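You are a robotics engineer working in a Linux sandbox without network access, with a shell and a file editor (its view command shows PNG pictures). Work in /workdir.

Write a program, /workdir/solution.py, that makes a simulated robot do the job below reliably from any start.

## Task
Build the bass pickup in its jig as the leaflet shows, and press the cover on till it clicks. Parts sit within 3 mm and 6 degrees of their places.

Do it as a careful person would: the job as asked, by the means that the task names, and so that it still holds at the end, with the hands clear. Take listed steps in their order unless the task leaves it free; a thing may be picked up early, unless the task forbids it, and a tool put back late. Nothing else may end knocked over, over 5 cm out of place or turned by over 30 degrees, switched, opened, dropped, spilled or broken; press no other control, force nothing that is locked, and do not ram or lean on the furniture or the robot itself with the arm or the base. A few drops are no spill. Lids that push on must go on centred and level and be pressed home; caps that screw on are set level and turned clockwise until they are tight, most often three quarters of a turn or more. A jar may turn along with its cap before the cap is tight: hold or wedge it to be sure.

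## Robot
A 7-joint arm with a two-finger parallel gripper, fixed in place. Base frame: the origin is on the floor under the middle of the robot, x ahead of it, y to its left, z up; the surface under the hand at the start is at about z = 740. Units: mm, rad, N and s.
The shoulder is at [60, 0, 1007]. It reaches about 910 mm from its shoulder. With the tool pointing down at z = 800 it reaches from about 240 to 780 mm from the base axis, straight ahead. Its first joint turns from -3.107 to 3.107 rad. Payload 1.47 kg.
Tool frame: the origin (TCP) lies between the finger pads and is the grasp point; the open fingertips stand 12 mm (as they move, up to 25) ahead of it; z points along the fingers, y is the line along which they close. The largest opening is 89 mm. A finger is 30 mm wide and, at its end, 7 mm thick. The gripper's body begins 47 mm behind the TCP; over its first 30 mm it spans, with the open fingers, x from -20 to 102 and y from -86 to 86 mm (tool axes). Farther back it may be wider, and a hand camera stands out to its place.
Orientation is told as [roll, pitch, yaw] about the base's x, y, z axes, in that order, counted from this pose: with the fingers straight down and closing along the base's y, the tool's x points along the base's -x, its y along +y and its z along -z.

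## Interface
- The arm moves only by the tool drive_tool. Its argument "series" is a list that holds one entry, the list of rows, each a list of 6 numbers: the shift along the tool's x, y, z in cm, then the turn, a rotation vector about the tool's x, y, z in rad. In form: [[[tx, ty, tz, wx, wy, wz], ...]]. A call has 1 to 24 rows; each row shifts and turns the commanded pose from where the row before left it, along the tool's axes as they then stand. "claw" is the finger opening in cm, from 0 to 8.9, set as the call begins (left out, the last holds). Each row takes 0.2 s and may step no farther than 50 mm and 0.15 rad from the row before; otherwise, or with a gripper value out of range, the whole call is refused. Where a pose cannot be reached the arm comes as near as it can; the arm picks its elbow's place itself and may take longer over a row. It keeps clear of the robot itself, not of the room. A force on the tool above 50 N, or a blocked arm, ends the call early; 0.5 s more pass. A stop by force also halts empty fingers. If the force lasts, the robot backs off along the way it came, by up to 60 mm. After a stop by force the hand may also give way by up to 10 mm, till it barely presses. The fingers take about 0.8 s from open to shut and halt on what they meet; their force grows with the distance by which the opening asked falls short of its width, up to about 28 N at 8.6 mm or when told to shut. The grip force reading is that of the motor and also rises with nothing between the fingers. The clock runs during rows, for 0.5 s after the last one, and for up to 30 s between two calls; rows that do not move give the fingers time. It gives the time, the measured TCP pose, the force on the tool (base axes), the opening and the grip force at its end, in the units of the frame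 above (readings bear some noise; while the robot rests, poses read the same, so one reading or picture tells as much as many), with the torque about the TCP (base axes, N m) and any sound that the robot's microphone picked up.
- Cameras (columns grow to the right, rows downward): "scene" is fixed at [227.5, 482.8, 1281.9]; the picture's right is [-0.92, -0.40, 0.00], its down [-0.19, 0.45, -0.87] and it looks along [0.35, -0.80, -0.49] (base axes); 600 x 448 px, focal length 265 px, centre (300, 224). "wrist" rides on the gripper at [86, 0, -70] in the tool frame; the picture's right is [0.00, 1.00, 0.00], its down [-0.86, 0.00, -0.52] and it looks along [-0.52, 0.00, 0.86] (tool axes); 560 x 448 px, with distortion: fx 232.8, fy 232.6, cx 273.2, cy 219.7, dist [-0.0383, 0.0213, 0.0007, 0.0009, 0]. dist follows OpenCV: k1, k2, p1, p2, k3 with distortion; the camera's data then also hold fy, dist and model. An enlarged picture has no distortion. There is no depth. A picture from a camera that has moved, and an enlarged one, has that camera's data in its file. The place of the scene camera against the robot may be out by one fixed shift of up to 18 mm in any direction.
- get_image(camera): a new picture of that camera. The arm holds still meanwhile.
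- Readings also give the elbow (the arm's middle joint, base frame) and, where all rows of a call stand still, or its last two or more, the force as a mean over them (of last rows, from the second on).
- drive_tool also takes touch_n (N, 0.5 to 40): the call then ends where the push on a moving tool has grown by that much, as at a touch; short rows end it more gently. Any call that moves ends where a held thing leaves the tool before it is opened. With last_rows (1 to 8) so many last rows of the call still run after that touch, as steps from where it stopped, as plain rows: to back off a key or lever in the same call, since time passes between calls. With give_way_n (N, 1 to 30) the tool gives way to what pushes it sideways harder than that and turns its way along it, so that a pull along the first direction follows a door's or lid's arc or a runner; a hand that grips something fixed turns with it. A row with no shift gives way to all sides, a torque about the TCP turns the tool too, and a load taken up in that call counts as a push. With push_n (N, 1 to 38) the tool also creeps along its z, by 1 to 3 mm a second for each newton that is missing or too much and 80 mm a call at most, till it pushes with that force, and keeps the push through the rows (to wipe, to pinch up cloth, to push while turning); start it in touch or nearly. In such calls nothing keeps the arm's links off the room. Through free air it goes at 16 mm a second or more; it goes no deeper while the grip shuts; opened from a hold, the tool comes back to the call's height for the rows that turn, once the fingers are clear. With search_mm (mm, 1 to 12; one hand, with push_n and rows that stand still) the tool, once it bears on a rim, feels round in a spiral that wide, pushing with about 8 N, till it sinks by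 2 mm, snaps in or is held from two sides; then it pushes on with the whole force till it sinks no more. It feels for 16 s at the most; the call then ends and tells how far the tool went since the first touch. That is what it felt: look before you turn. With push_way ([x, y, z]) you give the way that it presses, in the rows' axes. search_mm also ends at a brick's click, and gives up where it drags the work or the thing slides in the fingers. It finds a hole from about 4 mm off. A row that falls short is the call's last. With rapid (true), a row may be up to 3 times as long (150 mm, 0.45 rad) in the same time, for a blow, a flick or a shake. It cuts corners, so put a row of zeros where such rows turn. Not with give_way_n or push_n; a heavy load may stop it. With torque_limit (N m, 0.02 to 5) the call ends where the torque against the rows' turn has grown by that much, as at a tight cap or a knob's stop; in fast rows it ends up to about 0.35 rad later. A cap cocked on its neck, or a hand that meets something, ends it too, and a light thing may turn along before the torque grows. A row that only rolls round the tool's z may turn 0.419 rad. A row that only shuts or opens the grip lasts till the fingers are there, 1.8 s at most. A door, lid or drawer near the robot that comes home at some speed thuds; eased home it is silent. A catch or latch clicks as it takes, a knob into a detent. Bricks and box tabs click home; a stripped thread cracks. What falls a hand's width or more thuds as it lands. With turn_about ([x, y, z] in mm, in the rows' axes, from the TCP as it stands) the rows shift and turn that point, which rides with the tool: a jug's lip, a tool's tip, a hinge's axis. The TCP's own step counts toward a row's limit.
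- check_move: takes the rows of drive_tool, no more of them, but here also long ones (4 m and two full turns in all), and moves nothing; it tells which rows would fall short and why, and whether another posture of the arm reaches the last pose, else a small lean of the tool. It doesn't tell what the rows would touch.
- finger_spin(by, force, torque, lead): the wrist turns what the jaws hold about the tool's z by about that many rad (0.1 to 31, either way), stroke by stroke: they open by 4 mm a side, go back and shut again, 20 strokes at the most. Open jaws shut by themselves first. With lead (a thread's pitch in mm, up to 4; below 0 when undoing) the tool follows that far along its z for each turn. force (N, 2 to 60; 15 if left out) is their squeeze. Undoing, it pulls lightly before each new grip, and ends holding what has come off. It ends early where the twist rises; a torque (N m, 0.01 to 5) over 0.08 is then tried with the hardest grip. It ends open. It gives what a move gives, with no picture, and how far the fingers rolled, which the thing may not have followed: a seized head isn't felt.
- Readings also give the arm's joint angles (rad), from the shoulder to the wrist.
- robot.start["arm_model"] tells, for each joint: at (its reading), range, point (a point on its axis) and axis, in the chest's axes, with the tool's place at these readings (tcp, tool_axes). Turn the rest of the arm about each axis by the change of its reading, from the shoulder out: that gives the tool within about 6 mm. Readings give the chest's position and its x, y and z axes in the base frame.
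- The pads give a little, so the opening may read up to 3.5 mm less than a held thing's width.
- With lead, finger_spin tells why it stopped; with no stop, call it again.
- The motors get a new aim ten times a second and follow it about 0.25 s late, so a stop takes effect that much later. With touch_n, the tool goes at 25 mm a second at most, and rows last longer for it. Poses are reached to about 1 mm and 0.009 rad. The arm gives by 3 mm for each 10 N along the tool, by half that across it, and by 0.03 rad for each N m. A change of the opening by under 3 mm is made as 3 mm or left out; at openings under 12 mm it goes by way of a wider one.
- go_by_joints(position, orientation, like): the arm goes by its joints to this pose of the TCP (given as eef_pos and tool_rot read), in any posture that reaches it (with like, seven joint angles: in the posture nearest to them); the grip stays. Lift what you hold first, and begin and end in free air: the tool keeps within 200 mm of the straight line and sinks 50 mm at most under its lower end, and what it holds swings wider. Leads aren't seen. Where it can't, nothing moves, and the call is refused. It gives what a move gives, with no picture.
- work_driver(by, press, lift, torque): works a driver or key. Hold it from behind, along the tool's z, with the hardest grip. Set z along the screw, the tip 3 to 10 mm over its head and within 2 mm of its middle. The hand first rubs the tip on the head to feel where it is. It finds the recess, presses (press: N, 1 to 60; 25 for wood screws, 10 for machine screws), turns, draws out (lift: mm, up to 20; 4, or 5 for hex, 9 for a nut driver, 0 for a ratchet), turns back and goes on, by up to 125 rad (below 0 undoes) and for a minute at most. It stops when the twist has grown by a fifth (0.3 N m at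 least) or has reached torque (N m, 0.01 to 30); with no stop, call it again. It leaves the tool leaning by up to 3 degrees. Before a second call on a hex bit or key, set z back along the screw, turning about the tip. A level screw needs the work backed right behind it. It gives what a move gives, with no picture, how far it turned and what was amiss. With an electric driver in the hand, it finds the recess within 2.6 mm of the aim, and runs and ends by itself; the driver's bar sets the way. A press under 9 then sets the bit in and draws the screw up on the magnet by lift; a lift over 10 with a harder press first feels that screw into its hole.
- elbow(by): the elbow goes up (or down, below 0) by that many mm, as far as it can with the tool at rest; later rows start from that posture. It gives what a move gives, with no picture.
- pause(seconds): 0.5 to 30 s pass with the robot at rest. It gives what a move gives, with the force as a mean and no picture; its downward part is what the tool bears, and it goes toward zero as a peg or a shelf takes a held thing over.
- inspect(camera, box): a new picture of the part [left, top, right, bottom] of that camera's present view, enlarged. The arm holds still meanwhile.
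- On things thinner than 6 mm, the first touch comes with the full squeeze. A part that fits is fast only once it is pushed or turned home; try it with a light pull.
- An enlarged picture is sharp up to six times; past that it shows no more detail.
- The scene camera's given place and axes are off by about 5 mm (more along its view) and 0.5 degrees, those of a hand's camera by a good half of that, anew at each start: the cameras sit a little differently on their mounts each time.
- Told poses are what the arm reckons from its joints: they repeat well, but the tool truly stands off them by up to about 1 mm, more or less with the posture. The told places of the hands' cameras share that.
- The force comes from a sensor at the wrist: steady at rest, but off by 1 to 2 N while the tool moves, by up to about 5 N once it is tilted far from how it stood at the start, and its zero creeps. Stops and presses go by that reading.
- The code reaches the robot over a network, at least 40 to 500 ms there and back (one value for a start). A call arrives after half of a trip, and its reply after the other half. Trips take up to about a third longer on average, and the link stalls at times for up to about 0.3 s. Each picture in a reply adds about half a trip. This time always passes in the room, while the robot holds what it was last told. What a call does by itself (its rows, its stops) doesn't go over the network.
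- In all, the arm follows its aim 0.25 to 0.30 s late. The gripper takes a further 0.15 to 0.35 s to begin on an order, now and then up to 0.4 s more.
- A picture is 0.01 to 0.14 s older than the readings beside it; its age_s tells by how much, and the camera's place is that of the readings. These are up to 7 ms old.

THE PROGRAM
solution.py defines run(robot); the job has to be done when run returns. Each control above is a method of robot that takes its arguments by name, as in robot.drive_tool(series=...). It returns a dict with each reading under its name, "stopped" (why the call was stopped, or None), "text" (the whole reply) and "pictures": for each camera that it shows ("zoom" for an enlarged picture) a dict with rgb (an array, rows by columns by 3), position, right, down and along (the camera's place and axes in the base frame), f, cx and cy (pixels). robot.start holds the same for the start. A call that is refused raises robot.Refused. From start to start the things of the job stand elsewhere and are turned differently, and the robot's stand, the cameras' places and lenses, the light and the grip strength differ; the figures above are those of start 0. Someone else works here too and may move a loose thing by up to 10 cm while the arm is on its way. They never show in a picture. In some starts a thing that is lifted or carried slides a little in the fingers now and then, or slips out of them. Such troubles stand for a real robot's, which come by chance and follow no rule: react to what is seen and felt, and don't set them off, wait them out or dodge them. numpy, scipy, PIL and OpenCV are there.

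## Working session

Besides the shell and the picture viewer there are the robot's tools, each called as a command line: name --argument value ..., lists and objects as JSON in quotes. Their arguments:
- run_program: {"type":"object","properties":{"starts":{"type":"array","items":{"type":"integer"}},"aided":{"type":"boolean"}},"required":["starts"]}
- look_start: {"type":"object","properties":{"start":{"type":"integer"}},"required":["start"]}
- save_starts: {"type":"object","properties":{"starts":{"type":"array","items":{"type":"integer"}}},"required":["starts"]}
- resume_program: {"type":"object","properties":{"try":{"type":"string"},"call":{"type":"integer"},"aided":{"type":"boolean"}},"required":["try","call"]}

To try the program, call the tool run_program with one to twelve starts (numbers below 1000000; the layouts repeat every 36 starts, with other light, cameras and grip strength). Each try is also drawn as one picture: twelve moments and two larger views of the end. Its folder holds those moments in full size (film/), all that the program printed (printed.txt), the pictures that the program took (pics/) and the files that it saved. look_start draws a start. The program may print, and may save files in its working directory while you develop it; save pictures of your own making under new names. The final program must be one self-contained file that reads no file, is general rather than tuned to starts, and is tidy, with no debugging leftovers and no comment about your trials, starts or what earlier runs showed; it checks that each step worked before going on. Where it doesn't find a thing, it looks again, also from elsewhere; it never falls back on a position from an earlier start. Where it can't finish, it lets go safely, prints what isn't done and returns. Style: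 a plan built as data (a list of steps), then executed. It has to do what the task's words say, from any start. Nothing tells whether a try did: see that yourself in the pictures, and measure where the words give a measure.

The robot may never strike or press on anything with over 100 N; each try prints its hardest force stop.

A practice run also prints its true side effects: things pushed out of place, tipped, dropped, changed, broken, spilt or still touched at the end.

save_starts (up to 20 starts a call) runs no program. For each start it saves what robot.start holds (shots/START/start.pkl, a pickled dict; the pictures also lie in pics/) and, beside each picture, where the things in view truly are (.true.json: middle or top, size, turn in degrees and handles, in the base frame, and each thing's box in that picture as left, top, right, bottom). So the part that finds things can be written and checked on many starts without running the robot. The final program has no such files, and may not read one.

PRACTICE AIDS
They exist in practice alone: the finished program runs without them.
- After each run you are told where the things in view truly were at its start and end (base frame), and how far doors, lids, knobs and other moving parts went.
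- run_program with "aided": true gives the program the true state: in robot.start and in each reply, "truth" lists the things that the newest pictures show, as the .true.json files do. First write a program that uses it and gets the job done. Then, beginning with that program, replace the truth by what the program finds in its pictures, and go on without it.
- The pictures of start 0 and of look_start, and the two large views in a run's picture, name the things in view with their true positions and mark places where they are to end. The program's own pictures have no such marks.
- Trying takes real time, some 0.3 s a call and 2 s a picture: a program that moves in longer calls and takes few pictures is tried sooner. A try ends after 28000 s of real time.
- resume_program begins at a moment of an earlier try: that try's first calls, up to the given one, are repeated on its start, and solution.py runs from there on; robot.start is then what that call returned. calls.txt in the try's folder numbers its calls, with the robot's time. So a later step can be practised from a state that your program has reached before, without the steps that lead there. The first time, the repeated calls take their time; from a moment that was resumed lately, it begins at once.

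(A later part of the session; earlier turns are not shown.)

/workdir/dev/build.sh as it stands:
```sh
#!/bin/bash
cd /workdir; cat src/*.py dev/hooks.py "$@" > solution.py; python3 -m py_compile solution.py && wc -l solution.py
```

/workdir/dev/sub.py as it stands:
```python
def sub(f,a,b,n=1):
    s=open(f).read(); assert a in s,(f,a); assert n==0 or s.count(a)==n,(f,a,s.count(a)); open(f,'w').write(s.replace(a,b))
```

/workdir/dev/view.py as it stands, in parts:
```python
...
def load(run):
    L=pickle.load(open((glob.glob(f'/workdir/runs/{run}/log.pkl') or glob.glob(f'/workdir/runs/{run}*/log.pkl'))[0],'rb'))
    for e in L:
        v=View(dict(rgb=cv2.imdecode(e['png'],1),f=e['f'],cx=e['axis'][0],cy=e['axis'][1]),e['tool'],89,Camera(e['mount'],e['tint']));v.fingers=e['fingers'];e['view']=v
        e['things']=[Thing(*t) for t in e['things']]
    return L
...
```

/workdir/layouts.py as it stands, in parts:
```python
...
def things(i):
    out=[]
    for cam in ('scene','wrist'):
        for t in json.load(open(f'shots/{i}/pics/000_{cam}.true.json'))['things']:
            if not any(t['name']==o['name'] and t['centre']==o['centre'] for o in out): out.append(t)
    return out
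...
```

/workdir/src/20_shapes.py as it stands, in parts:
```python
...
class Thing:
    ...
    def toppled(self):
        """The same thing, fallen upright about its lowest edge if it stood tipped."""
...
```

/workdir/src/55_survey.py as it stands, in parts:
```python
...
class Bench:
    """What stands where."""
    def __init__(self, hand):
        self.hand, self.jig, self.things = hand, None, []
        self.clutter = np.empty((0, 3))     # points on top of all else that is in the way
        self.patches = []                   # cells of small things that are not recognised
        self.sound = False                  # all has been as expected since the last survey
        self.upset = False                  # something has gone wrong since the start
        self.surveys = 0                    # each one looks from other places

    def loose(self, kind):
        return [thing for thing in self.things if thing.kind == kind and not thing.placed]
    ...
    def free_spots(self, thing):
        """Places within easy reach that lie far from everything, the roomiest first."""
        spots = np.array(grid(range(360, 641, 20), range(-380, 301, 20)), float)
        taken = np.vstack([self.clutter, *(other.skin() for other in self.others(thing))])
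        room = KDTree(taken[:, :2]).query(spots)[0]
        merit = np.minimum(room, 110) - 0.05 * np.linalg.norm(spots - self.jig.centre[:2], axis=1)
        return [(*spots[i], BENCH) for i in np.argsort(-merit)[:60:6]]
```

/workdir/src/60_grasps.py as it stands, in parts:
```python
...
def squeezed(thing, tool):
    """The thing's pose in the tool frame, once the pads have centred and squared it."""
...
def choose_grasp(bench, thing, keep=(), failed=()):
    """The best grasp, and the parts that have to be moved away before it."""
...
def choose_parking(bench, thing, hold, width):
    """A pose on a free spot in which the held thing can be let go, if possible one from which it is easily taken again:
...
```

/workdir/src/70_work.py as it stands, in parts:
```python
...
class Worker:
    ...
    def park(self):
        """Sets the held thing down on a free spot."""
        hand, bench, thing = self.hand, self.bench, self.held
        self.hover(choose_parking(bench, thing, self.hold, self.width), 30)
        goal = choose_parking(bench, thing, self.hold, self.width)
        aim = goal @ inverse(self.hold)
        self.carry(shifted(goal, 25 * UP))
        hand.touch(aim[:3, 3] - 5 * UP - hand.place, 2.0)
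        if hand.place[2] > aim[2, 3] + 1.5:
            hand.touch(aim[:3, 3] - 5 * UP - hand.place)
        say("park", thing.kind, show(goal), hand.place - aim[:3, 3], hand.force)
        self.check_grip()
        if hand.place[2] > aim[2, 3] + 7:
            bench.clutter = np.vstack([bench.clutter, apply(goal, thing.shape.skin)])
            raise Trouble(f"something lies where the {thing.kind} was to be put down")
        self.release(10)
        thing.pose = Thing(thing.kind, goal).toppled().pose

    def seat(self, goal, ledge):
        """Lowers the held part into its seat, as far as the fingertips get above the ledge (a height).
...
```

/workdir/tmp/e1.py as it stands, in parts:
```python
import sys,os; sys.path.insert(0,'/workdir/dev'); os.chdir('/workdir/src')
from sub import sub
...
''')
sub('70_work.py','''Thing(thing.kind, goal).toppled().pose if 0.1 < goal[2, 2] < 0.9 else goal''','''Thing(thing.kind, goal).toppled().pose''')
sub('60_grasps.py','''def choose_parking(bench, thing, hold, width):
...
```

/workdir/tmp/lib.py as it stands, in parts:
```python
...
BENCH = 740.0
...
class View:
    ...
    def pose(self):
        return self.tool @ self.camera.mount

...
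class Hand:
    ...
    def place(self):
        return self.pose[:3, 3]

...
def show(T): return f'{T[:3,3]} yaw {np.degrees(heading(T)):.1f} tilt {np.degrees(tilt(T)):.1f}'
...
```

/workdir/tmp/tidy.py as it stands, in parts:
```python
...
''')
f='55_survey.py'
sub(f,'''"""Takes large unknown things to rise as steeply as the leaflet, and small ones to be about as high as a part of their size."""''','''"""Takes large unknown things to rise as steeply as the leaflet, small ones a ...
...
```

```bash
cd /workdir; cat > tmp/e2.py <<'EOF'
import sys,os; sys.path.insert(0,'/workdir/dev'); os.chdir('/workdir/src')
from sub import sub
sub('55_survey.py','''        self.surveys = 0                    # each one looks from other places
''','''        self.surveys = 0                    # each one looks from other places
        self.parkings = []                  # where things have been put down for a while
''')
sub('55_survey.py','''        """Places within easy reach that lie far from everything, the roomiest first."""
''','''        """Places within easy reach that lie far from everything, the roomiest and least used first."""
''')
sub('55_survey.py','''        return [(*spots[i], BENCH) for i in''','''        merit -= sum(25 * (np.linalg.norm(spots - place[:2], axis=1) < 30) for place in self.parkings)
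        return [(*spots[i], BENCH) for i in''')
sub('70_work.py','''        thing.pose = Thing(thing.kind, goal).toppled().pose
''','''        thing.pose = Thing(thing.kind, goal).toppled().pose
        bench.parkings.append(thing.centre)
''')
EOF
python3 tmp/e2.py; dev/build.sh; cat > tmp/t10.py <<'EOF'
import sys,time; sys.path.insert(0,'/workdir')
from dev.evalfind import *
cl,T=pickle.load(open('tmp/b234.pkl','rb'))
b=Bench(None); b.clutter=cl; b.things=[Thing(*t) for t in T]; b.jig=next(t for t in b.things if t.kind=='jig')
th=b.things[-1]; p0=th.pose.copy()
for it in range(12):
    t0=time.time()
    g,w=choose_grasp(b,th); h=squeezed(th,g.tool)
    print('grasp',round(g.cost,1),show(g.tool),g.direct,w)
    if g.direct: th.pose=p0; continue
    p=choose_parking(b,th,h,g.width); print('   park',show(p),round(time.time()-t0,1)); th.pose=Thing(th.kind,p).toppled().pose; b.parkings.append(th.centre)
EOF
python3 tmp/t10.py
```

```text
1667 solution.py
grasp 4.0 [ 380.57 -140.61  764.94] yaw -114.1 tilt 0.0 False []
   park [ 384.14 -150.57  744.91] yaw 0.0 tilt 90.0 0.8
grasp 3.4 [ 387.54 -159.27  764.36] yaw 111.4 tilt 64.7 False []
   park [ 360. -180.  740.] yaw 59.0 tilt 0.0 0.7
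grasp 0.0 [ 360.   -180.    778.14] yaw -121.0 tilt 0.0 True []
grasp 4.0 [ 380.57 -140.61  764.94] yaw -114.1 tilt 0.0 False []
   park [ 360.39 -291.34  744.91] yaw 0.0 tilt 90.0 1.0
grasp 3.1 [ 359.29 -259.32  764.36] yaw -88.0 tilt 64.7 False []
   park [ 360. -100.  740.] yaw 71.6 tilt 0.0 0.6
grasp 0.0 [ 360.   -100.    778.14] yaw -108.4 tilt 0.0 True []
grasp 4.0 [ 380.57 -140.61  764.94] yaw -114.1 tilt 0.0 False []
   park [359.25 -31.32 744.91] yaw 0.0 tilt 90.0 0.9
grasp 3.0 [361.38   0.65 764.36] yaw -93.8 tilt 64.7 False []
   park [ 360. -220.  740.] yaw 53.7 tilt 0.0 0.3
grasp 0.0 [ 360.   -220.    778.14] yaw -126.3 tilt 0.0 True []
grasp 4.0 [ 380.57 -140.61  764.94] yaw -114.1 tilt 0.0 False []
   park [ 380.   -331.35  744.91] yaw 0.0 tilt 90.0 1.2
grasp 3.1 [ 380.   -299.31  764.36] yaw -90.0 tilt 64.7 False []
   park [ 640. -320.  740.] yaw -118.9 tilt 0.0 0.4
grasp 0.0 [ 640.   -320.    778.14] yaw -118.9 tilt 0.0 True []
```

```bash
cd /workdir; cat src/50_calibration.py; cat dev/hooks.py; cat dev/digest.py; python3 dev/release.py tmp/release.py
```

```text
# ---------------------------------------------------------------- the camera's true seat

def calibrate(hand, jig):
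    """Looks at the jig from several sides to find out how the camera sits on the gripper."""
    spots = np.array([(x, y, JIG_FLOOR) for x, y in grid((-60, 60), (-35, 35))])
    sights = []
    for yaw, back, side, height in ((0.5, 0, 0, 75), (1.0, 0, 0, 75), (1.5, 0, 0, 75),
                                    (0.5, 50, 40, 170), (0.5, -30, -50, 120)):
        hand.travel(tool_pose(jig.centre + height * UP, yaw * np.pi) @ frame((back, side, 0)))
        view = hand.look(jig.skin(), 15)
        guesses = variations(jig.pose, jig.pose, x=span(18, 2), y=span(18, 2), z=span(15, 3), rz=span(0.09, 0.03))
        pose, share = best_fits(jig.shape, guesses, view, ANYHOW, 2.0)[0]
        note("calibration", view, [Thing("jig", pose)], share)
        if share > 0.7:
            sights.append((view, view.project(apply(pose, spots))))
    if len(sights) < 4:
        raise Trouble("the jig is not plain enough to set the camera by")

    def trial(change):
        hand.camera.mount = hand.told_mount @ frame(change[:3], change[3:6] / 200)
        return jig.pose @ frame((*change[6:8], 0), (0, 0, change[8] / 60))

    def misses(change):
        places = apply(trial(change), spots)
        return np.concatenate([0.02 * change[:6], *((view.project(places) - pixels).ravel() / view.scale(jig.centre)
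                                                    for view, pixels in sights)])

    result = least_squares(misses, np.zeros(9), loss="soft_l1", f_scale=0.3)
    jig.pose = trial(result.x)
    say("calibration", result.x.round(2), np.abs(result.fun[6:]).reshape(-1, 8).max(1).round(2))


def feel_height(hand, jig):
    """Touches the jig's floor, so that heights as seen and as felt agree."""
    higher = hand.feel(apply(jig.pose, JIG_FLOOR * UP), np.pi / 2, 0)
    if abs(higher) > 6:
        raise Trouble("the jig is not as high as it looks")
    hand.rise -= higher
    hand.camera.mount = shifted(hand.camera.mount, -higher * UP)
    say("rise", hand.rise)
    hand.shift(30 * UP)


def set_up(hand, ground):
    """Finds the jig, with its y axis toward the robot, and sets the camera by it."""
    jig = next(ground.guesses("jig", 1, 0.4), None)
    if jig is None:
        raise Trouble("the jig is not to be seen")
    calibrate(hand, jig)
    feel_height(hand, jig)
    return jig

# ================================================================ dev hooks
import pickle, time as _time, traceback, cProfile, pstats
np.set_printoptions(precision=1, suppress=True, linewidth=200)
LOG, TEXT, SPY = [], [], []
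def show(T): return f"{T[:3,3]} yaw {np.degrees(heading(T)):.1f} tilt {np.degrees(tilt(T)):.1f}"
def note(tag, view, things=(), share=None, known=()):
    if tag == 'guess': return
    LOG.append(dict(tag=tag, png=cv2.imencode('.png', view.rgb)[1], f=view.focus, axis=view.axis, tool=view.tool, mount=view.camera.mount,
                    tint=view.camera.bench_tint, fingers=view.fingers, things=[(t.kind, t.pose.copy()) for t in things], share=share,
                    known=[(t.kind, t.pose.copy(), t.placed) for t in known]))
def say(*a):
    TEXT.append(f"[{SPY[0].calls} p{len(LOG) - 1}] " + " ".join(str(x) for x in a).replace("\n", " "))
    open('log.txt', 'a').write(TEXT[-1] + "\n")
class Spy:
    def __init__(self, robot):
        self.robot, self.start, self.Refused, self.calls = robot, robot.start, robot.Refused, 0
    def __getattr__(self, name):
        def call(**kw):
            self.calls += 1
            try: o = getattr(self.robot, name)(**kw)
            except self.Refused as e:
                self.calls -= 1; say('EVENT refused', name, str(e)[:150]); raise
            if 'joint angles' in o: open('joints.txt', 'a').write(f"{self.calls} {name} {o['eef_pos']} {o['tool_rot']} {o['joint angles']} {o['opening']} {o['wrist_force']}\n")
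            if o.get('heard') or (o.get('stopped') and 'touch_n' not in kw and 'search_mm' not in kw) or 'left the tool' in str(o.get('stopped')): say('EVENT', o.get('heard'), str(o.get('stopped')).split(';')[0][:90], o['eef_pos'])
            return o
        return call
_run, _Worker, WORKER = run, Worker, []
def Worker(robot):
    WORKER.append(_Worker(robot)); return WORKER[0]
def run(robot):
    SPY.append(Spy(robot)); t0 = _time.process_time(); prof = cProfile.Profile() if abs(robot.start['eef_pos'][0] - PROFILE) < 1 else None
    try: prof.runcall(_run, SPY[0]) if prof else _run(SPY[0])
    finally:
        w = WORKER[0]; say('cpu', round(_time.process_time() - t0))
        if prof: pstats.Stats(prof, stream=open('prof.txt', 'w')).sort_stats('cumulative').print_stats('solution', 45)
        pickle.dump(LOG, open('log.pkl', 'wb'))
        pickle.dump(dict(mount=w.hand.camera.mount, tint=w.hand.camera.bench_tint, jig=w.bench.jig and w.bench.jig.pose, truth=[]), open('more.pkl', 'wb'))
PROFILE = -1
import sys,glob,re
run=sys.argv[1]
for d in sorted(glob.glob(f'/workdir/runs/{run}_start*'),key=lambda d:int(d.split('start')[1])):
    s=int(d.split('start')[1])
    try: L=open(d+'/log.txt').read().splitlines()
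    except FileNotFoundError: print(s,'no log'); continue
    P=open(d+'/printed.txt').read().strip().splitlines()
    n=lambda k:sum(f'] {k}' in l for l in L)
    print(f"== {s} (L{s%36}) {P[-1][:40] if P else ''} | surveys {n('survey')} exam {n('examine')} parks {n('park')} miss {n('miss')} {L[-1]}")
    out=[re.sub(r'stopped in row \d+: |None ','',l)[:120] for i,l in enumerate(L) if 'TROUBLE' in l or 'INJECT' in l or 'EVENT' in l and 'snap' not in l and not ('left the tool' in l and ('push' in L[i-1] or 'press' in L[i-1]))]
    for l in out[:int(sys.argv[2]) if len(sys.argv)>2 else 8]: print('  ',l)
unused {'__init__', 'run', '__post_init__', '_'} lines 1600 long []
```

run_program --starts '[300,301,302,303,304,305,306,307,308,309,310,311]'

```text
start 300: the program ran to its end; ended at 748 s after 320 calls; force stops 0; side effects: none; picture: runs/032_start300/film.png
truly, at the start (base frame, mm): pickup base plate middle [408.0, -142.0, 751.0], turned -108.0 degrees; ceramic bar magnet middle [716.0, -181.0, 744.0], turned 15.0 degrees; wound bass coil middle [668.0, 46.0, 746.0], turned -127.0 degrees; wound bass coil middle [620.0, -102.0, 746.0], turned 71.0 degrees; steel pole piece middle [445.0, 99.0, 752.0], turned -96.0 degrees; steel pole piece middle [555.0, 109.0, 751.0], turned 58.0 degrees; steel pole piece middle [565.0, 213.0, 751.0], turned 121.0 degrees; steel pole piece middle [471.0, 25.0, 751.0], turned 41.0 degrees; steel pole piece middle [490.0, 130.0, 751.0], turned 158.0 degrees; steel pole piece middle [567.0, -140.0, 751.0], turned 129.0 degrees; steel pole piece middle [617.0, 145.0, 751.0], turned 85.0 degrees; steel pole piece middle [717.0, 230.0, 751.0], turned 132.0 degrees; bass pickup cover middle [693.0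, 158.0, 751.0], turned -7.0 degrees; pole piece stand middle [383.0, 71.0, 748.0], turned -109.0 degrees
truly, at the end (base frame, mm): pickup base plate middle [547.0, 0.0, 767.0], turned -90.0 degrees; wound bass coil middle [559.0, 0.0, 772.0], turned -90.0 degrees; wound bass coil middle [536.0, 0.0, 772.0], turned 90.0 degrees; steel pole piece middle [535.0, 28.0, 771.0], turned -168.0 degrees; steel pole piece middle [559.0, 10.0, 771.0], turned 42.0 degrees; steel pole piece middle [536.0, -9.0, 771.0], turned 107.0 degrees; steel pole piece middle [559.0, -28.0, 771.0], turned 45.0 degrees; steel pole piece middle [559.0, -9.0, 771.0], turned 137.0 degrees; steel pole piece middle [559.0, 28.0, 771.0], turned 154.0 degrees; steel pole piece middle [536.0, -28.0, 771.0], turned 20.0 degrees; steel pole piece middle [536.0, 10.0, 771.0], turned 120.0 degrees; bass pickup cover middle [547.0, 0.0, 771.0], turned -90.0 degrees; plate rest middle [482.0, -160.0, 745.0], turned -90.0 degrees; pole piece stand middle [383.0, 71.0, 748.0], turned -109.0 degrees; pickup leaflet middle [879.0, -29.0, 873.0], turned -91.0 degrees
The pickup is built.

start 301: the program ran to its end; ended at 856 s after 378 calls; force stops 0; side effects: none; picture: runs/032_start301/film.png
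truly, at the start (base frame, mm): pickup base plate middle [417.0, -178.0, 757.0], turned -36.0 degrees; ceramic bar magnet middle [355.0, -52.0, 744.0], turned -113.0 degrees; wound bass coil middle [723.0, -268.0, 746.0], turned -38.0 degrees; wound bass coil middle [598.0, -261.0, 746.0], turned -113.0 degrees; steel pole piece middle [431.0, 115.0, 751.0], turned -17.0 degrees; steel pole piece middle [652.0, 148.0, 751.0], turned -62.0 degrees; steel pole piece middle [620.0, 113.0, 751.0], turned -127.0 degrees; steel pole piece middle [664.0, -145.0, 751.0], turned 178.0 degrees; steel pole piece middle [652.0, 49.0, 751.0], turned 123.0 degrees; steel pole piece middle [395.0, 135.0, 751.0], turned 0.0 degrees; steel pole piece middle [571.0, 278.0, 751.0], turned 27.0 degrees; steel pole piece middle [455.0, 249.0, 751.0], turned -48.0 degrees; bass pickup cover middle [694.0, -78.0, 751.0], turned -158.0 degrees; plate rest middle [439.0, -241.0, 745.0], turned -108.0 degrees; pole piece stand middle [507.0, 135.0, 748.0], turned -90.0 degrees
truly, at the end (base frame, mm): pickup base plate middle [548.0, -50.0, 767.0], turned 90.0 degrees; wound bass coil middle [536.0, -50.0, 772.0], turned -90.0 degrees; wound bass coil middle [560.0, -50.0, 772.0], turned -90.0 degrees; steel pole piece middle [560.0, -79.0, 771.0], turned -46.0 degrees; steel pole piece middle [560.0, -21.0, 771.0], turned -73.0 degrees; steel pole piece middle [560.0, -60.0, 771.0], turned -132.0 degrees; steel pole piece middle [536.0, -78.0, 771.0], turned -162.0 degrees; steel pole piece middle [560.0, -41.0, 771.0], turned 101.0 degrees; steel pole piece middle [536.0, -59.0, 771.0], turned -15.0 degrees; steel pole piece middle [536.0, -21.0, 771.0], turned -19.0 degrees; steel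 pole piece middle [536.0, -40.0, 771.0], turned -76.0 degrees; bass pickup cover middle [548.0, -50.0, 771.0], turned -90.0 degrees; pole piece stand middle [507.0, 135.0, 748.0], turned -90.0 degrees; plate rest middle [439.0, -241.0, 745.0], turned -108.0 degrees; pickup leaflet middle [874.0, 23.0, 873.0], turned -89.0 degrees
plate into the jig: the plate is not where it was
The pickup is built.

start 302: the program ran to its end; ended at 773 s after 309 calls; force stops 0; side effects: none; picture: runs/032_start302/film.png
truly, at the start (base frame, mm): pickup base plate middle [536.0, -261.0, 760.0], turned -33.0 degrees; ceramic bar magnet middle [694.0, -100.0, 744.0], turned 133.0 degrees; wound bass coil middle [754.0, -276.0, 746.0], turned -114.0 degrees; wound bass coil middle [760.0, -153.0, 746.0], turned 86.0 degrees; steel pole piece middle [733.0, 207.0, 751.0], turned -49.0 degrees; steel pole piece middle [765.0, 117.0, 751.0], turned 124.0 degrees; steel pole piece middle [770.0, 19.0, 751.0], turned 170.0 degrees; steel pole piece middle [715.0, -25.0, 751.0], turned 21.0 degrees; steel pole piece middle [629.0, 100.0, 751.0], turned 150.0 degrees; steel pole piece middle [691.0, -232.0, 751.0], turned 85.0 degrees; steel pole piece middle [544.0, -107.0, 751.0], turned 113.0 degrees; steel pole piece middle [508.0, -32.0, 751.0], turned 55.0 degrees; bass pickup cover middle [699.0, 64.0, 751.0], turned -95.0 degrees; pole piece stand middle [557.0, 85.0, 748.0], turned -90.0 degrees
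truly, at the end (base frame, mm): pickup base plate middle [597.0, -100.0, 767.0], turned 90.0 degrees; wound bass coil middle [586.0, -100.0, 772.0], turned -90.0 degrees; wound bass coil middle [609.0, -100.0, 772.0], turned 90.0 degrees; steel pole piece middle [609.0, -72.0, 771.0], turned -73.0 degrees; steel pole piece middle [586.0, -110.0, 771.0], turned 172.0 degrees; steel pole piece middle [586.0, -129.0, 771.0], turned -130.0 degrees; steel pole piece middle [586.0, -91.0, 771.0], turned 12.0 degrees; steel pole piece middle [610.0, -110.0, 771.0], turned 135.0 degrees; steel pole piece middle [609.0, -91.0, 771.0], turned 102.0 degrees; steel pole piece middle [586.0, -72.0, 771.0], turned 135.0 degrees; steel pole piece middle [610.0, -129.0, 771.0], turned 75.0 degrees; bass pickup cover middle [597.0, -100.0, 771.0], turned -90.0 degrees; pole piece stand middle [557.0, 85.0, 748.0], turned -90.0 degrees; plate rest middle [547.0, -302.0, 745.0], turned -98.0 degrees; pickup leaflet middle [913.0, -19.0, 873.0], turned -85.0 degrees
The pickup is built.

start 303: the program ran to its end; ended at 658 s after 297 calls; force stops 0; side effects: none; picture: runs/032_start303/film.png
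truly, at the start (base frame, mm): pickup base plate middle [442.0, -29.0, 751.0], turned 94.0 degrees; ceramic bar magnet middle [693.0, 114.0, 744.0], turned 20.0 degrees; wound bass coil middle [617.0, -236.0, 746.0], turned -178.0 degrees; wound bass coil middle [716.0, -58.0, 746.0], turned 53.0 degrees; steel pole piece middle [377.0, 27.0, 751.0], turned 69.0 degrees; steel pole piece middle [447.0, 128.0, 751.0], turned 38.0 degrees; steel pole piece middle [522.0, 68.0, 751.0], turned 71.0 degrees; steel pole piece middle [710.0, 38.0, 751.0], turned -29.0 degrees; steel pole piece middle [673.0, 35.0, 751.0], turned 91.0 degrees; steel pole piece middle [462.0, 290.0, 751.0], turned -143.0 degrees; steel pole piece middle [465.0, 241.0, 751.0], turned -3.0 degrees; steel pole piece middle [652.0, -19.0, 751.0], turned 131.0 degrees; bass pickup cover middle [680.0, 241.0, 751.0], turned 109.0 degrees; plate rest middle [532.0, -160.0, 745.0], turned -90.0 degrees; pole piece stand middle [557.0, 185.0, 748.0], turned -90.0 degrees
truly, at the end (base frame, mm): pickup base plate middle [597.0, 0.0, 767.0], turned 90.0 degrees; wound bass coil middle [586.0, 0.0, 772.0], turned -90.0 degrees; wound bass coil middle [610.0, 0.0, 772.0], turned 90.0 degrees; steel pole piece middle [610.0, -28.0, 771.0], turned 73.0 degrees; steel pole piece middle [610.0, -9.0, 771.0], turned 12.0 degrees; steel pole piece middle [586.0, -28.0, 771.0], turned 59.0 degrees; steel pole piece middle [586.0, 10.0, 771.0], turned -38.0 degrees; steel pole piece middle [586.0, -9.0, 771.0], turned 89.0 degrees; steel pole piece middle [609.0, 10.0, 771.0], turned -176.0 degrees; steel pole piece middle [610.0, 29.0, 771.0], turned -49.0 degrees; steel pole piece middle [585.0,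 29.0, 771.0], turned 134.0 degrees; bass pickup cover middle [597.0, 0.0, 771.0], turned 90.0 degrees; plate rest middle [532.0, -160.0, 745.0], turned -90.0 degrees; pole piece stand middle [557.0, 185.0, 748.0], turned -90.0 degrees; pickup leaflet middle [919.0, 19.0, 873.0], turned -87.0 degrees
The pickup is built.

start 304: the program ran to its end; ended at 867 s after 379 calls; force stops 0; side effects: none; picture: runs/032_start304/film.png
truly, at the start (base frame, mm): pickup base plate middle [628.0, -301.0, 751.0], turned 83.0 degrees; ceramic bar magnet middle [527.0, -151.0, 744.0], turned -86.0 degrees; wound bass coil middle [795.0, -146.0, 746.0], turned 96.0 degrees; wound bass coil middle [763.0, -292.0, 746.0], turned 169.0 degrees; steel pole piece middle [534.0, 133.0, 751.0], turned -17.0 degrees; steel pole piece middle [508.0, -80.0, 751.0], turned -94.0 degrees; steel pole piece middle [503.0, 240.0, 751.0], turned 67.0 degrees; steel pole piece middle [646.0, -178.0, 751.0], turned 56.0 degrees; steel pole piece middle [732.0, 72.0, 751.0], turned 149.0 degrees; steel pole piece middle [570.0, 26.0, 751.0], turned 87.0 degrees; steel pole piece middle [750.0, 107.0, 751.0], turned 5.0 degrees; bass pickup cover middle [473.0, 27.0, 751.0], turned 163.0 degrees; pole piece stand middle [607.0, 135.0, 748.0], turned -90.0 degrees; plate rest middle [582.0, -210.0, 745.0], turned -90.0 degrees
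truly, at the end (base frame, mm): pickup base plate middle [647.0, -49.0, 767.0], turned 90.0 degrees; wound bass coil middle [636.0, -49.0, 772.0], turned 90.0 degrees; wound bass coil middle [659.0, -50.0, 772.0], turned 90.0 degrees; steel pole piece middle [660.0, -59.0, 771.0], turned -40.0 degrees; steel pole piece middle [660.0, -78.0, 771.0], turned -72.0 degrees; steel pole piece middle [636.0, -40.0, 771.0], turned 31.0 degrees; steel pole piece middle [636.0, -78.0, 771.0], turned 79.0 degrees; steel pole piece middle [660.0, -21.0, 771.0], turned 134.0 degrees; steel pole piece middle [636.0, -20.0, 771.0], turned 91.0 degrees; steel pole piece middle [660.0, -40.0, 771.0], turned 133.0 degrees; steel pole piece middle [636.0, -59.0, 771.0], turned -5.0 degrees; bass pickup cover middle [647.0, -49.0, 771.0], turned 90.0 degrees; plate rest middle [582.0, -210.0, 745.0], turned -90.0 degrees; pole piece stand middle [607.0, 135.0, 748.0], turned -90.0 degrees; pickup leaflet middle [983.0, -63.0, 873.0], turned -91.0 degrees
The pickup is built.

start 305: the program ran to its end; ended at 594 s after 297 calls; force stops 0; side effects: none; picture: runs/032_start305/film.png
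truly, at the start (base frame, mm): pickup base plate middle [433.0, -241.0, 751.0], turned 52.0 degrees; ceramic bar magnet middle [409.0, 39.0, 744.0], turned -161.0 degrees; wound bass coil middle [593.0, -293.0, 746.0], turned -5.0 degrees; wound bass coil middle [758.0, -106.0, 746.0], turned -55.0 degrees; steel pole piece middle [486.0, 1.0, 751.0], turned -155.0 degrees; steel pole piece middle [673.0, -51.0, 751.0], turned 70.0 degrees; steel pole piece middle [735.0, 142.0, 751.0], turned 43.0 degrees; steel pole piece middle [667.0, -203.0, 751.0], turned -116.0 degrees; steel pole piece middle [632.0, -174.0, 751.0], turned -19.0 degrees; steel pole piece middle [747.0, 88.0, 751.0], turned 9.0 degrees; steel pole piece middle [671.0, -23.0, 751.0], turned -30.0 degrees; steel pole piece middle [466.0, -78.0, 751.0], turned -159.0 degrees; bass pickup cover middle [688.0, 228.0, 751.0], turned 161.0 degrees; pole piece stand middle [557.0, 135.0, 748.0], turned -90.0 degrees; plate rest middle [532.0, -210.0, 745.0], turned -90.0 degrees; pickup leaflet middle [911.0, -26.0, 873.0], turned -89.0 degrees
truly, at the end (base frame, mm): pickup base plate middle [598.0, -50.0, 767.0], turned 90.0 degrees; wound bass coil middle [586.0, -50.0, 772.0], turned 90.0 degrees; wound bass coil middle [609.0, -50.0, 772.0], turned -90.0 degrees; steel pole piece middle [609.0, -60.0, 771.0], turned -147.0 degrees; steel pole piece middle [586.0, -60.0, 771.0], turned 80.0 degrees; steel pole piece middle [586.0, -41.0, 771.0], turned 55.0 degrees; steel pole piece middle [609.0, -21.0, 771.0], turned -105.0 degrees; steel pole piece middle [609.0, -40.0, 771.0], turned -19.0 degrees; steel pole piece middle [586.0, -21.0, 771.0], turned 13.0 degrees; steel pole piece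 middle [586.0, -79.0, 771.0], turned -35.0 degrees; steel pole piece middle [609.0, -78.0, 771.0], turned -133.0 degrees; bass pickup cover middle [598.0, -50.0, 771.0], turned 90.0 degrees; plate rest middle [532.0, -210.0, 745.0], turned -90.0 degrees; pole piece stand middle [557.0, 135.0, 748.0], turned -90.0 degrees; pickup leaflet middle [911.0, -26.0, 873.0], turned -89.0 degrees
The pickup is built.

start 306: the program ran to its end; ended at 717 s after 353 calls; force stops 0; side effects: none; picture: runs/032_start306/film.png
truly, at the start (base frame, mm): pickup base plate middle [362.0, -237.0, 751.0], turned 81.0 degrees; ceramic bar magnet middle [446.0, -75.0, 744.0], turned -172.0 degrees; wound bass coil middle [698.0, -355.0, 746.0], turned 114.0 degrees; wound bass coil middle [701.0, -150.0, 746.0], turned 123.0 degrees; steel pole piece middle [448.0, 151.0, 751.0], turned -87.0 degrees; steel pole piece middle [634.0, -125.0, 751.0], turned 112.0 degrees; steel pole piece middle [445.0, -254.0, 751.0], turned 37.0 degrees; steel pole piece middle [686.0, 113.0, 751.0], turned 135.0 degrees; steel pole piece middle [393.0, -120.0, 751.0], turned -178.0 degrees; steel pole piece middle [380.0, 169.0, 751.0], turned -32.0 degrees; steel pole piece middle [613.0, 119.0, 751.0], turned -35.0 degrees; steel pole piece middle [523.0, -256.0, 751.0], turned -46.0 degrees; bass pickup cover middle [617.0, 10.0, 751.0], turned 77.0 degrees; plate rest middle [482.0, -310.0, 745.0], turned -90.0 degrees; pole piece stand middle [507.0, 35.0, 748.0], turned -90.0 degrees
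truly, at the end (base frame, mm): pickup base plate middle [548.0, -150.0, 767.0], turned -90.0 degrees; wound bass coil middle [536.0, -151.0, 772.0], turned 90.0 degrees; wound bass coil middle [560.0, -150.0, 772.0], turned 90.0 degrees; steel pole piece middle [560.0, -121.0, 771.0], turned -105.0 degrees; steel pole piece middle [536.0, -123.0, 771.0], turned 138.0 degrees; steel pole piece middle [559.0, -140.0, 771.0], turned 81.0 degrees; steel pole piece middle [536.0, -141.0, 771.0], turned 138.0 degrees; steel pole piece middle [559.0, -159.0, 771.0], turned -169.0 degrees; steel pole piece middle [559.0, -178.0, 771.0], turned -49.0 degrees; steel pole piece middle [537.0, -160.0, 771.0], turned -49.0 degrees; steel pole piece middle [536.0, -179.0, 771.0], turned -11.0 degrees; bass pickup cover middle [548.0, -150.0, 771.0], turned 90.0 degrees; plate rest middle [482.0, -310.0, 745.0], turned -90.0 degrees; pole piece stand middle [507.0, 35.0, 748.0], turned -90.0 degrees; pickup leaflet middle [869.0, -97.0, 873.0], turned -90.0 degrees
far coil onto its pins: the coil is not in the fingers
The pickup is built.

start 307: the program ran to its end; ended at 740 s after 341 calls; force stops 0; side effects: none; picture: runs/032_start307/film.png
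truly, at the start (base frame, mm): pickup base plate middle [434.0, -153.0, 751.0], turned 31.0 degrees; ceramic bar magnet middle [612.0, -138.0, 744.0], turned 169.0 degrees; wound bass coil middle [587.0, -280.0, 746.0], turned 3.0 degrees; wound bass coil middle [695.0, -163.0, 746.0], turned 100.0 degrees; steel pole piece middle [564.0, -132.0, 745.0], turned 79.0 degrees; steel pole piece middle [636.0, 56.0, 751.0], turned 113.0 degrees; steel pole piece middle [455.0, 127.0, 751.0], turned 126.0 degrees; steel pole piece middle [674.0, -45.0, 751.0], turned -166.0 degrees; steel pole piece middle [677.0, 9.0, 751.0], turned 1.0 degrees; steel pole piece middle [425.0, 150.0, 751.0], turned 44.0 degrees; steel pole piece middle [481.0, 47.0, 751.0], turned 47.0 degrees; bass pickup cover middle [364.0, 2.0, 751.0], turned 94.0 degrees; plate rest middle [532.0, -210.0, 745.0], turned -90.0 degrees; pole piece stand middle [557.0, 135.0, 748.0], turned -90.0 degrees
truly, at the end (base frame, mm): pickup base plate middle [597.0, -50.0, 767.0], turned 90.0 degrees; wound bass coil middle [585.0, -50.0, 772.0], turned 90.0 degrees; wound bass coil middle [608.0, -50.0, 772.0], turned 90.0 degrees; steel pole piece middle [585.0, -21.0, 771.0], turned 134.0 degrees; steel pole piece middle [585.0, -40.0, 771.0], turned 109.0 degrees; steel pole piece middle [608.0, -60.0, 771.0], turned 101.0 degrees; steel pole piece middle [608.0, -22.0, 771.0], turned -162.0 degrees; steel pole piece middle [585.0, -78.0, 771.0], turned 9.0 degrees; steel pole piece middle [608.0, -79.0, 771.0], turned 15.0 degrees; steel pole piece middle [585.0, -59.0, 771.0], turned 72.0 degrees; steel pole piece middle [608.0, -41.0, 771.0], turned 45.0 degrees; bass pickup cover middle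 [597.0, -50.0, 771.0], turned 89.0 degrees; plate rest middle [532.0, -210.0, 745.0], turned -90.0 degrees; pole piece stand middle [557.0, 135.0, 748.0], turned -90.0 degrees; pickup leaflet middle [912.0, -20.0, 873.0], turned -93.0 degrees
The pickup is built.

start 308: the program ran to its end; ended at 748 s after 312 calls; force stops 0; side effects: none; picture: runs/032_start308/film.png
truly, at the start (base frame, mm): pickup base plate middle [670.0, -158.0, 751.0], turned 51.0 degrees; ceramic bar magnet middle [559.0, -267.0, 744.0], turned -84.0 degrees; wound bass coil middle [450.0, -45.0, 746.0], turned -43.0 degrees; wound bass coil middle [568.0, -387.0, 746.0], turned -2.0 degrees; steel pole piece middle [582.0, 33.0, 751.0], turned 19.0 degrees; steel pole piece middle [499.0, -127.0, 751.0], turned 117.0 degrees; steel pole piece middle [368.0, -61.0, 751.0], turned -46.0 degrees; steel pole piece middle [741.0, -267.0, 751.0], turned -12.0 degrees; steel pole piece middle [465.0, -166.0, 751.0], turned 150.0 degrees; steel pole piece middle [472.0, -283.0, 761.0], turned 54.0 degrees; steel pole piece middle [637.0, -46.0, 751.0], turned 108.0 degrees; bass pickup cover middle [709.0, 151.0, 751.0], turned 101.0 degrees; plate rest middle [473.0, -306.0, 745.0], turned -113.0 degrees; pole piece stand middle [507.0, 85.0, 748.0], turned -90.0 degrees
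truly, at the end (base frame, mm): pickup base plate middle [547.0, -100.0, 767.0], turned 90.0 degrees; wound bass coil middle [560.0, -100.0, 772.0], turned -90.0 degrees; wound bass coil middle [536.0, -100.0, 772.0], turned 90.0 degrees; steel pole piece middle [560.0, -109.0, 771.0], turned 12.0 degrees; steel pole piece middle [536.0, -71.0, 771.0], turned 27.0 degrees; steel pole piece middle [536.0, -109.0, 771.0], turned -25.0 degrees; steel pole piece middle [559.0, -71.0, 771.0], turned 45.0 degrees; steel pole piece middle [559.0, -128.0, 771.0], turned -134.0 degrees; steel pole piece middle [536.0, -128.0, 771.0], turned 166.0 degrees; steel pole piece middle [536.0, -90.0, 771.0], turned 95.0 degrees; steel pole piece middle [559.0, -91.0, 771.0], turned 118.0 degrees; bass pickup cover middle [547.0, -100.0, 771.0], turned 89.0 degrees; pole piece stand middle [507.0, 85.0, 748.0], turned -90.0 degrees; plate rest middle [473.0, -306.0, 745.0], turned -113.0 degrees; pickup leaflet middle [867.0, -119.0, 873.0], turned -90.0 degrees
The pickup is built.

start 309: the program ran to its end; ended at 832 s after 413 calls; force stops 0; side effects: none; picture: runs/032_start309/film.png
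truly, at the start (base frame, mm): pickup base plate middle [383.0, -42.0, 751.0], turned -27.0 degrees; ceramic bar magnet middle [386.0, 111.0, 744.0], turned -76.0 degrees; wound bass coil middle [589.0, -207.0, 746.0], turned 19.0 degrees; wound bass coil middle [686.0, -135.0, 746.0], turned -95.0 degrees; steel pole piece middle [355.0, 123.0, 745.0], turned 104.0 degrees; steel pole piece middle [585.0, 154.0, 751.0], turned 139.0 degrees; steel pole piece middle [623.0, -96.0, 751.0], turned 96.0 degrees; steel pole piece middle [446.0, 305.0, 751.0], turned -102.0 degrees; steel pole piece middle [709.0, -27.0, 751.0], turned 160.0 degrees; steel pole piece middle [613.0, 160.0, 751.0], turned 75.0 degrees; steel pole piece middle [631.0, -69.0, 751.0], turned 160.0 degrees; bass pickup cover middle [620.0, 248.0, 751.0], turned 116.0 degrees; pole piece stand middle [507.0, 185.0, 748.0], turned -90.0 degrees
truly, at the end (base frame, mm): pickup base plate middle [548.0, 0.0, 767.0], turned 90.0 degrees; wound bass coil middle [536.0, 0.0, 772.0], turned 90.0 degrees; wound bass coil middle [559.0, 0.0, 772.0], turned -90.0 degrees; steel pole piece middle [535.0, 29.0, 771.0], turned -103.0 degrees; steel pole piece middle [558.0, 29.0, 771.0], turned 65.0 degrees; steel pole piece middle [535.0, 10.0, 771.0], turned 100.0 degrees; steel pole piece middle [560.0, -28.0, 771.0], turned -136.0 degrees; steel pole piece middle [560.0, -9.0, 771.0], turned 162.0 degrees; steel pole piece middle [536.0, -28.0, 771.0], turned 66.0 degrees; steel pole piece middle [559.0, 10.0, 771.0], turned 41.0 degrees; steel pole piece middle [535.0, -10.0, 771.0], turned 168.0 degrees; bass pickup cover middle [548.0, 0.0, 771.0], turned 90.0 degrees; plate rest middle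 [482.0, -160.0, 745.0], turned -90.0 degrees; pole piece stand middle [507.0, 185.0, 748.0], turned -90.0 degrees; pickup leaflet middle [884.0, 4.0, 873.0], turned -90.0 degrees
pole 4 into the near coil: the pole is not where it was
pole 4 into the near coil: the arm was stopped: stopped in row 13: the held thing left the tool; the commanded pose is now the measured one
The pickup is built.

start 310: the program ran to its end; ended at 878 s after 398 calls; force stops 0; side effects: none; picture: runs/032_start310/film.png
truly, at the start (base frame, mm): pickup base plate middle [483.0, -249.0, 751.0], turned 19.0 degrees; ceramic bar magnet middle [768.0, -142.0, 744.0], turned -101.0 degrees; wound bass coil middle [620.0, -297.0, 746.0], turned 151.0 degrees; wound bass coil middle [711.0, -284.0, 746.0], turned 98.0 degrees; steel pole piece middle [535.0, 65.0, 751.0], turned -8.0 degrees; steel pole piece middle [462.0, -91.0, 751.0], turned -56.0 degrees; steel pole piece middle [710.0, 143.0, 751.0], turned 89.0 degrees; steel pole piece middle [678.0, 50.0, 751.0], turned -132.0 degrees; steel pole piece middle [712.0, 79.0, 751.0], turned -78.0 degrees; steel pole piece middle [766.0, 220.0, 751.0], turned -76.0 degrees; bass pickup cover middle [759.0, -6.0, 751.0], turned -48.0 degrees; plate rest middle [582.0, -210.0, 745.0], turned -90.0 degrees
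truly, at the end (base frame, mm): pickup base plate middle [647.0, -50.0, 767.0], turned 90.0 degrees; wound bass coil middle [659.0, -51.0, 772.0], turned 91.0 degrees; wound bass coil middle [636.0, -51.0, 772.0], turned 90.0 degrees; steel pole piece middle [635.0, -41.0, 771.0], turned -18.0 degrees; steel pole piece middle [659.0, -79.0, 771.0], turned -48.0 degrees; steel pole piece middle [659.0, -22.0, 771.0], turned 72.0 degrees; steel pole piece middle [659.0, -41.0, 771.0], turned -140.0 degrees; steel pole piece middle [659.0, -60.0, 771.0], turned 172.0 degrees; steel pole piece middle [636.0, -79.0, 771.0], turned -71.0 degrees; steel pole piece middle [635.0, -60.0, 771.0], turned -48.0 degrees; steel pole piece middle [636.0, -22.0, 771.0], turned -33.0 degrees; bass pickup cover middle [647.0, -50.0, 771.0], turned -90.0 degrees; plate rest middle [582.0, -210.0, 745.0], turned -90.0 degrees; pole piece stand middle [607.0, 135.0, 748.0], turned -90.0 degrees; pickup leaflet middle [950.0, -56.0, 873.0], turned -87.0 degrees
far coil onto its pins: the coil is not where it was
The pickup is built.

start 311: the program ran to its end; ended at 811 s after 329 calls; force stops 0; side effects: none; picture: runs/032_start311/film.png
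truly, at the start (base frame, mm): pickup base plate middle [380.0, -238.0, 751.0], turned -48.0 degrees; ceramic bar magnet middle [439.0, -84.0, 744.0], turned -129.0 degrees; wound bass coil middle [633.0, -276.0, 746.0], turned 169.0 degrees; wound bass coil middle [750.0, -232.0, 746.0], turned 84.0 degrees; steel pole piece middle [646.0, -110.0, 751.0], turned -148.0 degrees; steel pole piece middle [703.0, -76.0, 751.0], turned 169.0 degrees; steel pole piece middle [742.0, 182.0, 751.0], turned 173.0 degrees; steel pole piece middle [506.0, -108.0, 751.0], turned 58.0 degrees; steel pole piece middle [509.0, -51.0, 751.0], turned -77.0 degrees; steel pole piece middle [517.0, 207.0, 751.0], turned -45.0 degrees; steel pole piece middle [731.0, -33.0, 751.0], turned 125.0 degrees; steel pole piece middle [333.0, 19.0, 751.0], turned 45.0 degrees; bass pickup cover middle [726.0, 97.0, 751.0], turned -4.0 degrees; pole piece stand middle [557.0, 85.0, 748.0], turned -90.0 degrees; plate rest middle [532.0, -260.0, 745.0], turned -90.0 degrees
truly, at the end (base frame, mm): pickup base plate middle [597.0, -100.0, 767.0], turned 90.0 degrees; wound bass coil middle [609.0, -100.0, 772.0], turned 90.0 degrees; wound bass coil middle [585.0, -99.0, 772.0], turned 91.0 degrees; steel pole piece middle [585.0, -70.0, 771.0], turned -73.0 degrees; steel pole piece middle [609.0, -72.0, 771.0], turned 173.0 degrees; steel pole piece middle [585.0, -90.0, 771.0], turned 168.0 degrees; steel pole piece middle [609.0, -128.0, 771.0], turned 73.0 degrees; steel pole piece middle [609.0, -90.0, 771.0], turned -80.0 degrees; steel pole piece middle [585.0, -128.0, 771.0], turned -77.0 degrees; steel pole piece middle [609.0, -109.0, 771.0], turned 122.0 degrees; steel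 pole piece middle [586.0, -109.0, 771.0], turned 45.0 degrees; bass pickup cover middle [597.0, -100.0, 771.0], turned -90.0 degrees; plate rest middle [532.0, -260.0, 745.0], turned -90.0 degrees; pole piece stand middle [557.0, 85.0, 748.0], turned -90.0 degrees; pickup leaflet middle [910.0, -101.0, 873.0], turned -92.0 degrees
The pickup is built.
```

```bash
cd /workdir; python3 dev/digest.py 032 6; df -h /workdir | tail -1
```

```text
== 300 (L12) The pickup is built. | surveys 1 exam 2 parks 1 miss 0 [320 p67] cpu 189
== 301 (L13) The pickup is built. | surveys 2 exam 2 parks 2 miss 1 [378 p90] cpu 108
   [61 p24] TROUBLE plate into the jig the plate is not where it was
== 302 (L14) The pickup is built. | surveys 1 exam 2 parks 0 miss 0 [309 p65] cpu 154
== 303 (L15) The pickup is built. | surveys 1 exam 0 parks 0 miss 1 [297 p59] cpu 85
== 304 (L16) The pickup is built. | surveys 2 exam 7 parks 0 miss 0 [379 p98] cpu 206
== 305 (L17) The pickup is built. | surveys 1 exam 0 parks 0 miss 1 [297 p59] cpu 58
== 306 (L18) The pickup is built. | surveys 2 exam 1 parks 0 miss 1 [353 p80] cpu 79
   [105 p27] TROUBLE far coil onto its pins the coil is not in the fingers
== 307 (L19) The pickup is built. | surveys 1 exam 1 parks 3 miss 0 [341 p68] cpu 96
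== 308 (L20) The pickup is built. | surveys 1 exam 2 parks 0 miss 0 [312 p66] cpu 151
== 309 (L21) The pickup is built. | surveys 3 exam 3 parks 1 miss 0 [413 p106] cpu 125
   [264 p57] TROUBLE pole 4 into the near coil the pole is not where it was
   [316 p78] EVENT the held thing left the tool [349.5, 94.2, 838.0]
   [317 p78] TROUBLE pole 4 into the near coil the arm was stopped: the held thing left the tool; the commanded pose is now
== 310 (L22) The pickup is built. | surveys 2 exam 0 parks 4 miss 1 [398 p90] cpu 201
   [109 p29] TROUBLE far coil onto its pins the coil is not where it was
== 311 (L23) The pickup is built. | surveys 1 exam 3 parks 0 miss 0 [329 p70] cpu 146
/dev/vda        252G   11G   71G  13% /
```

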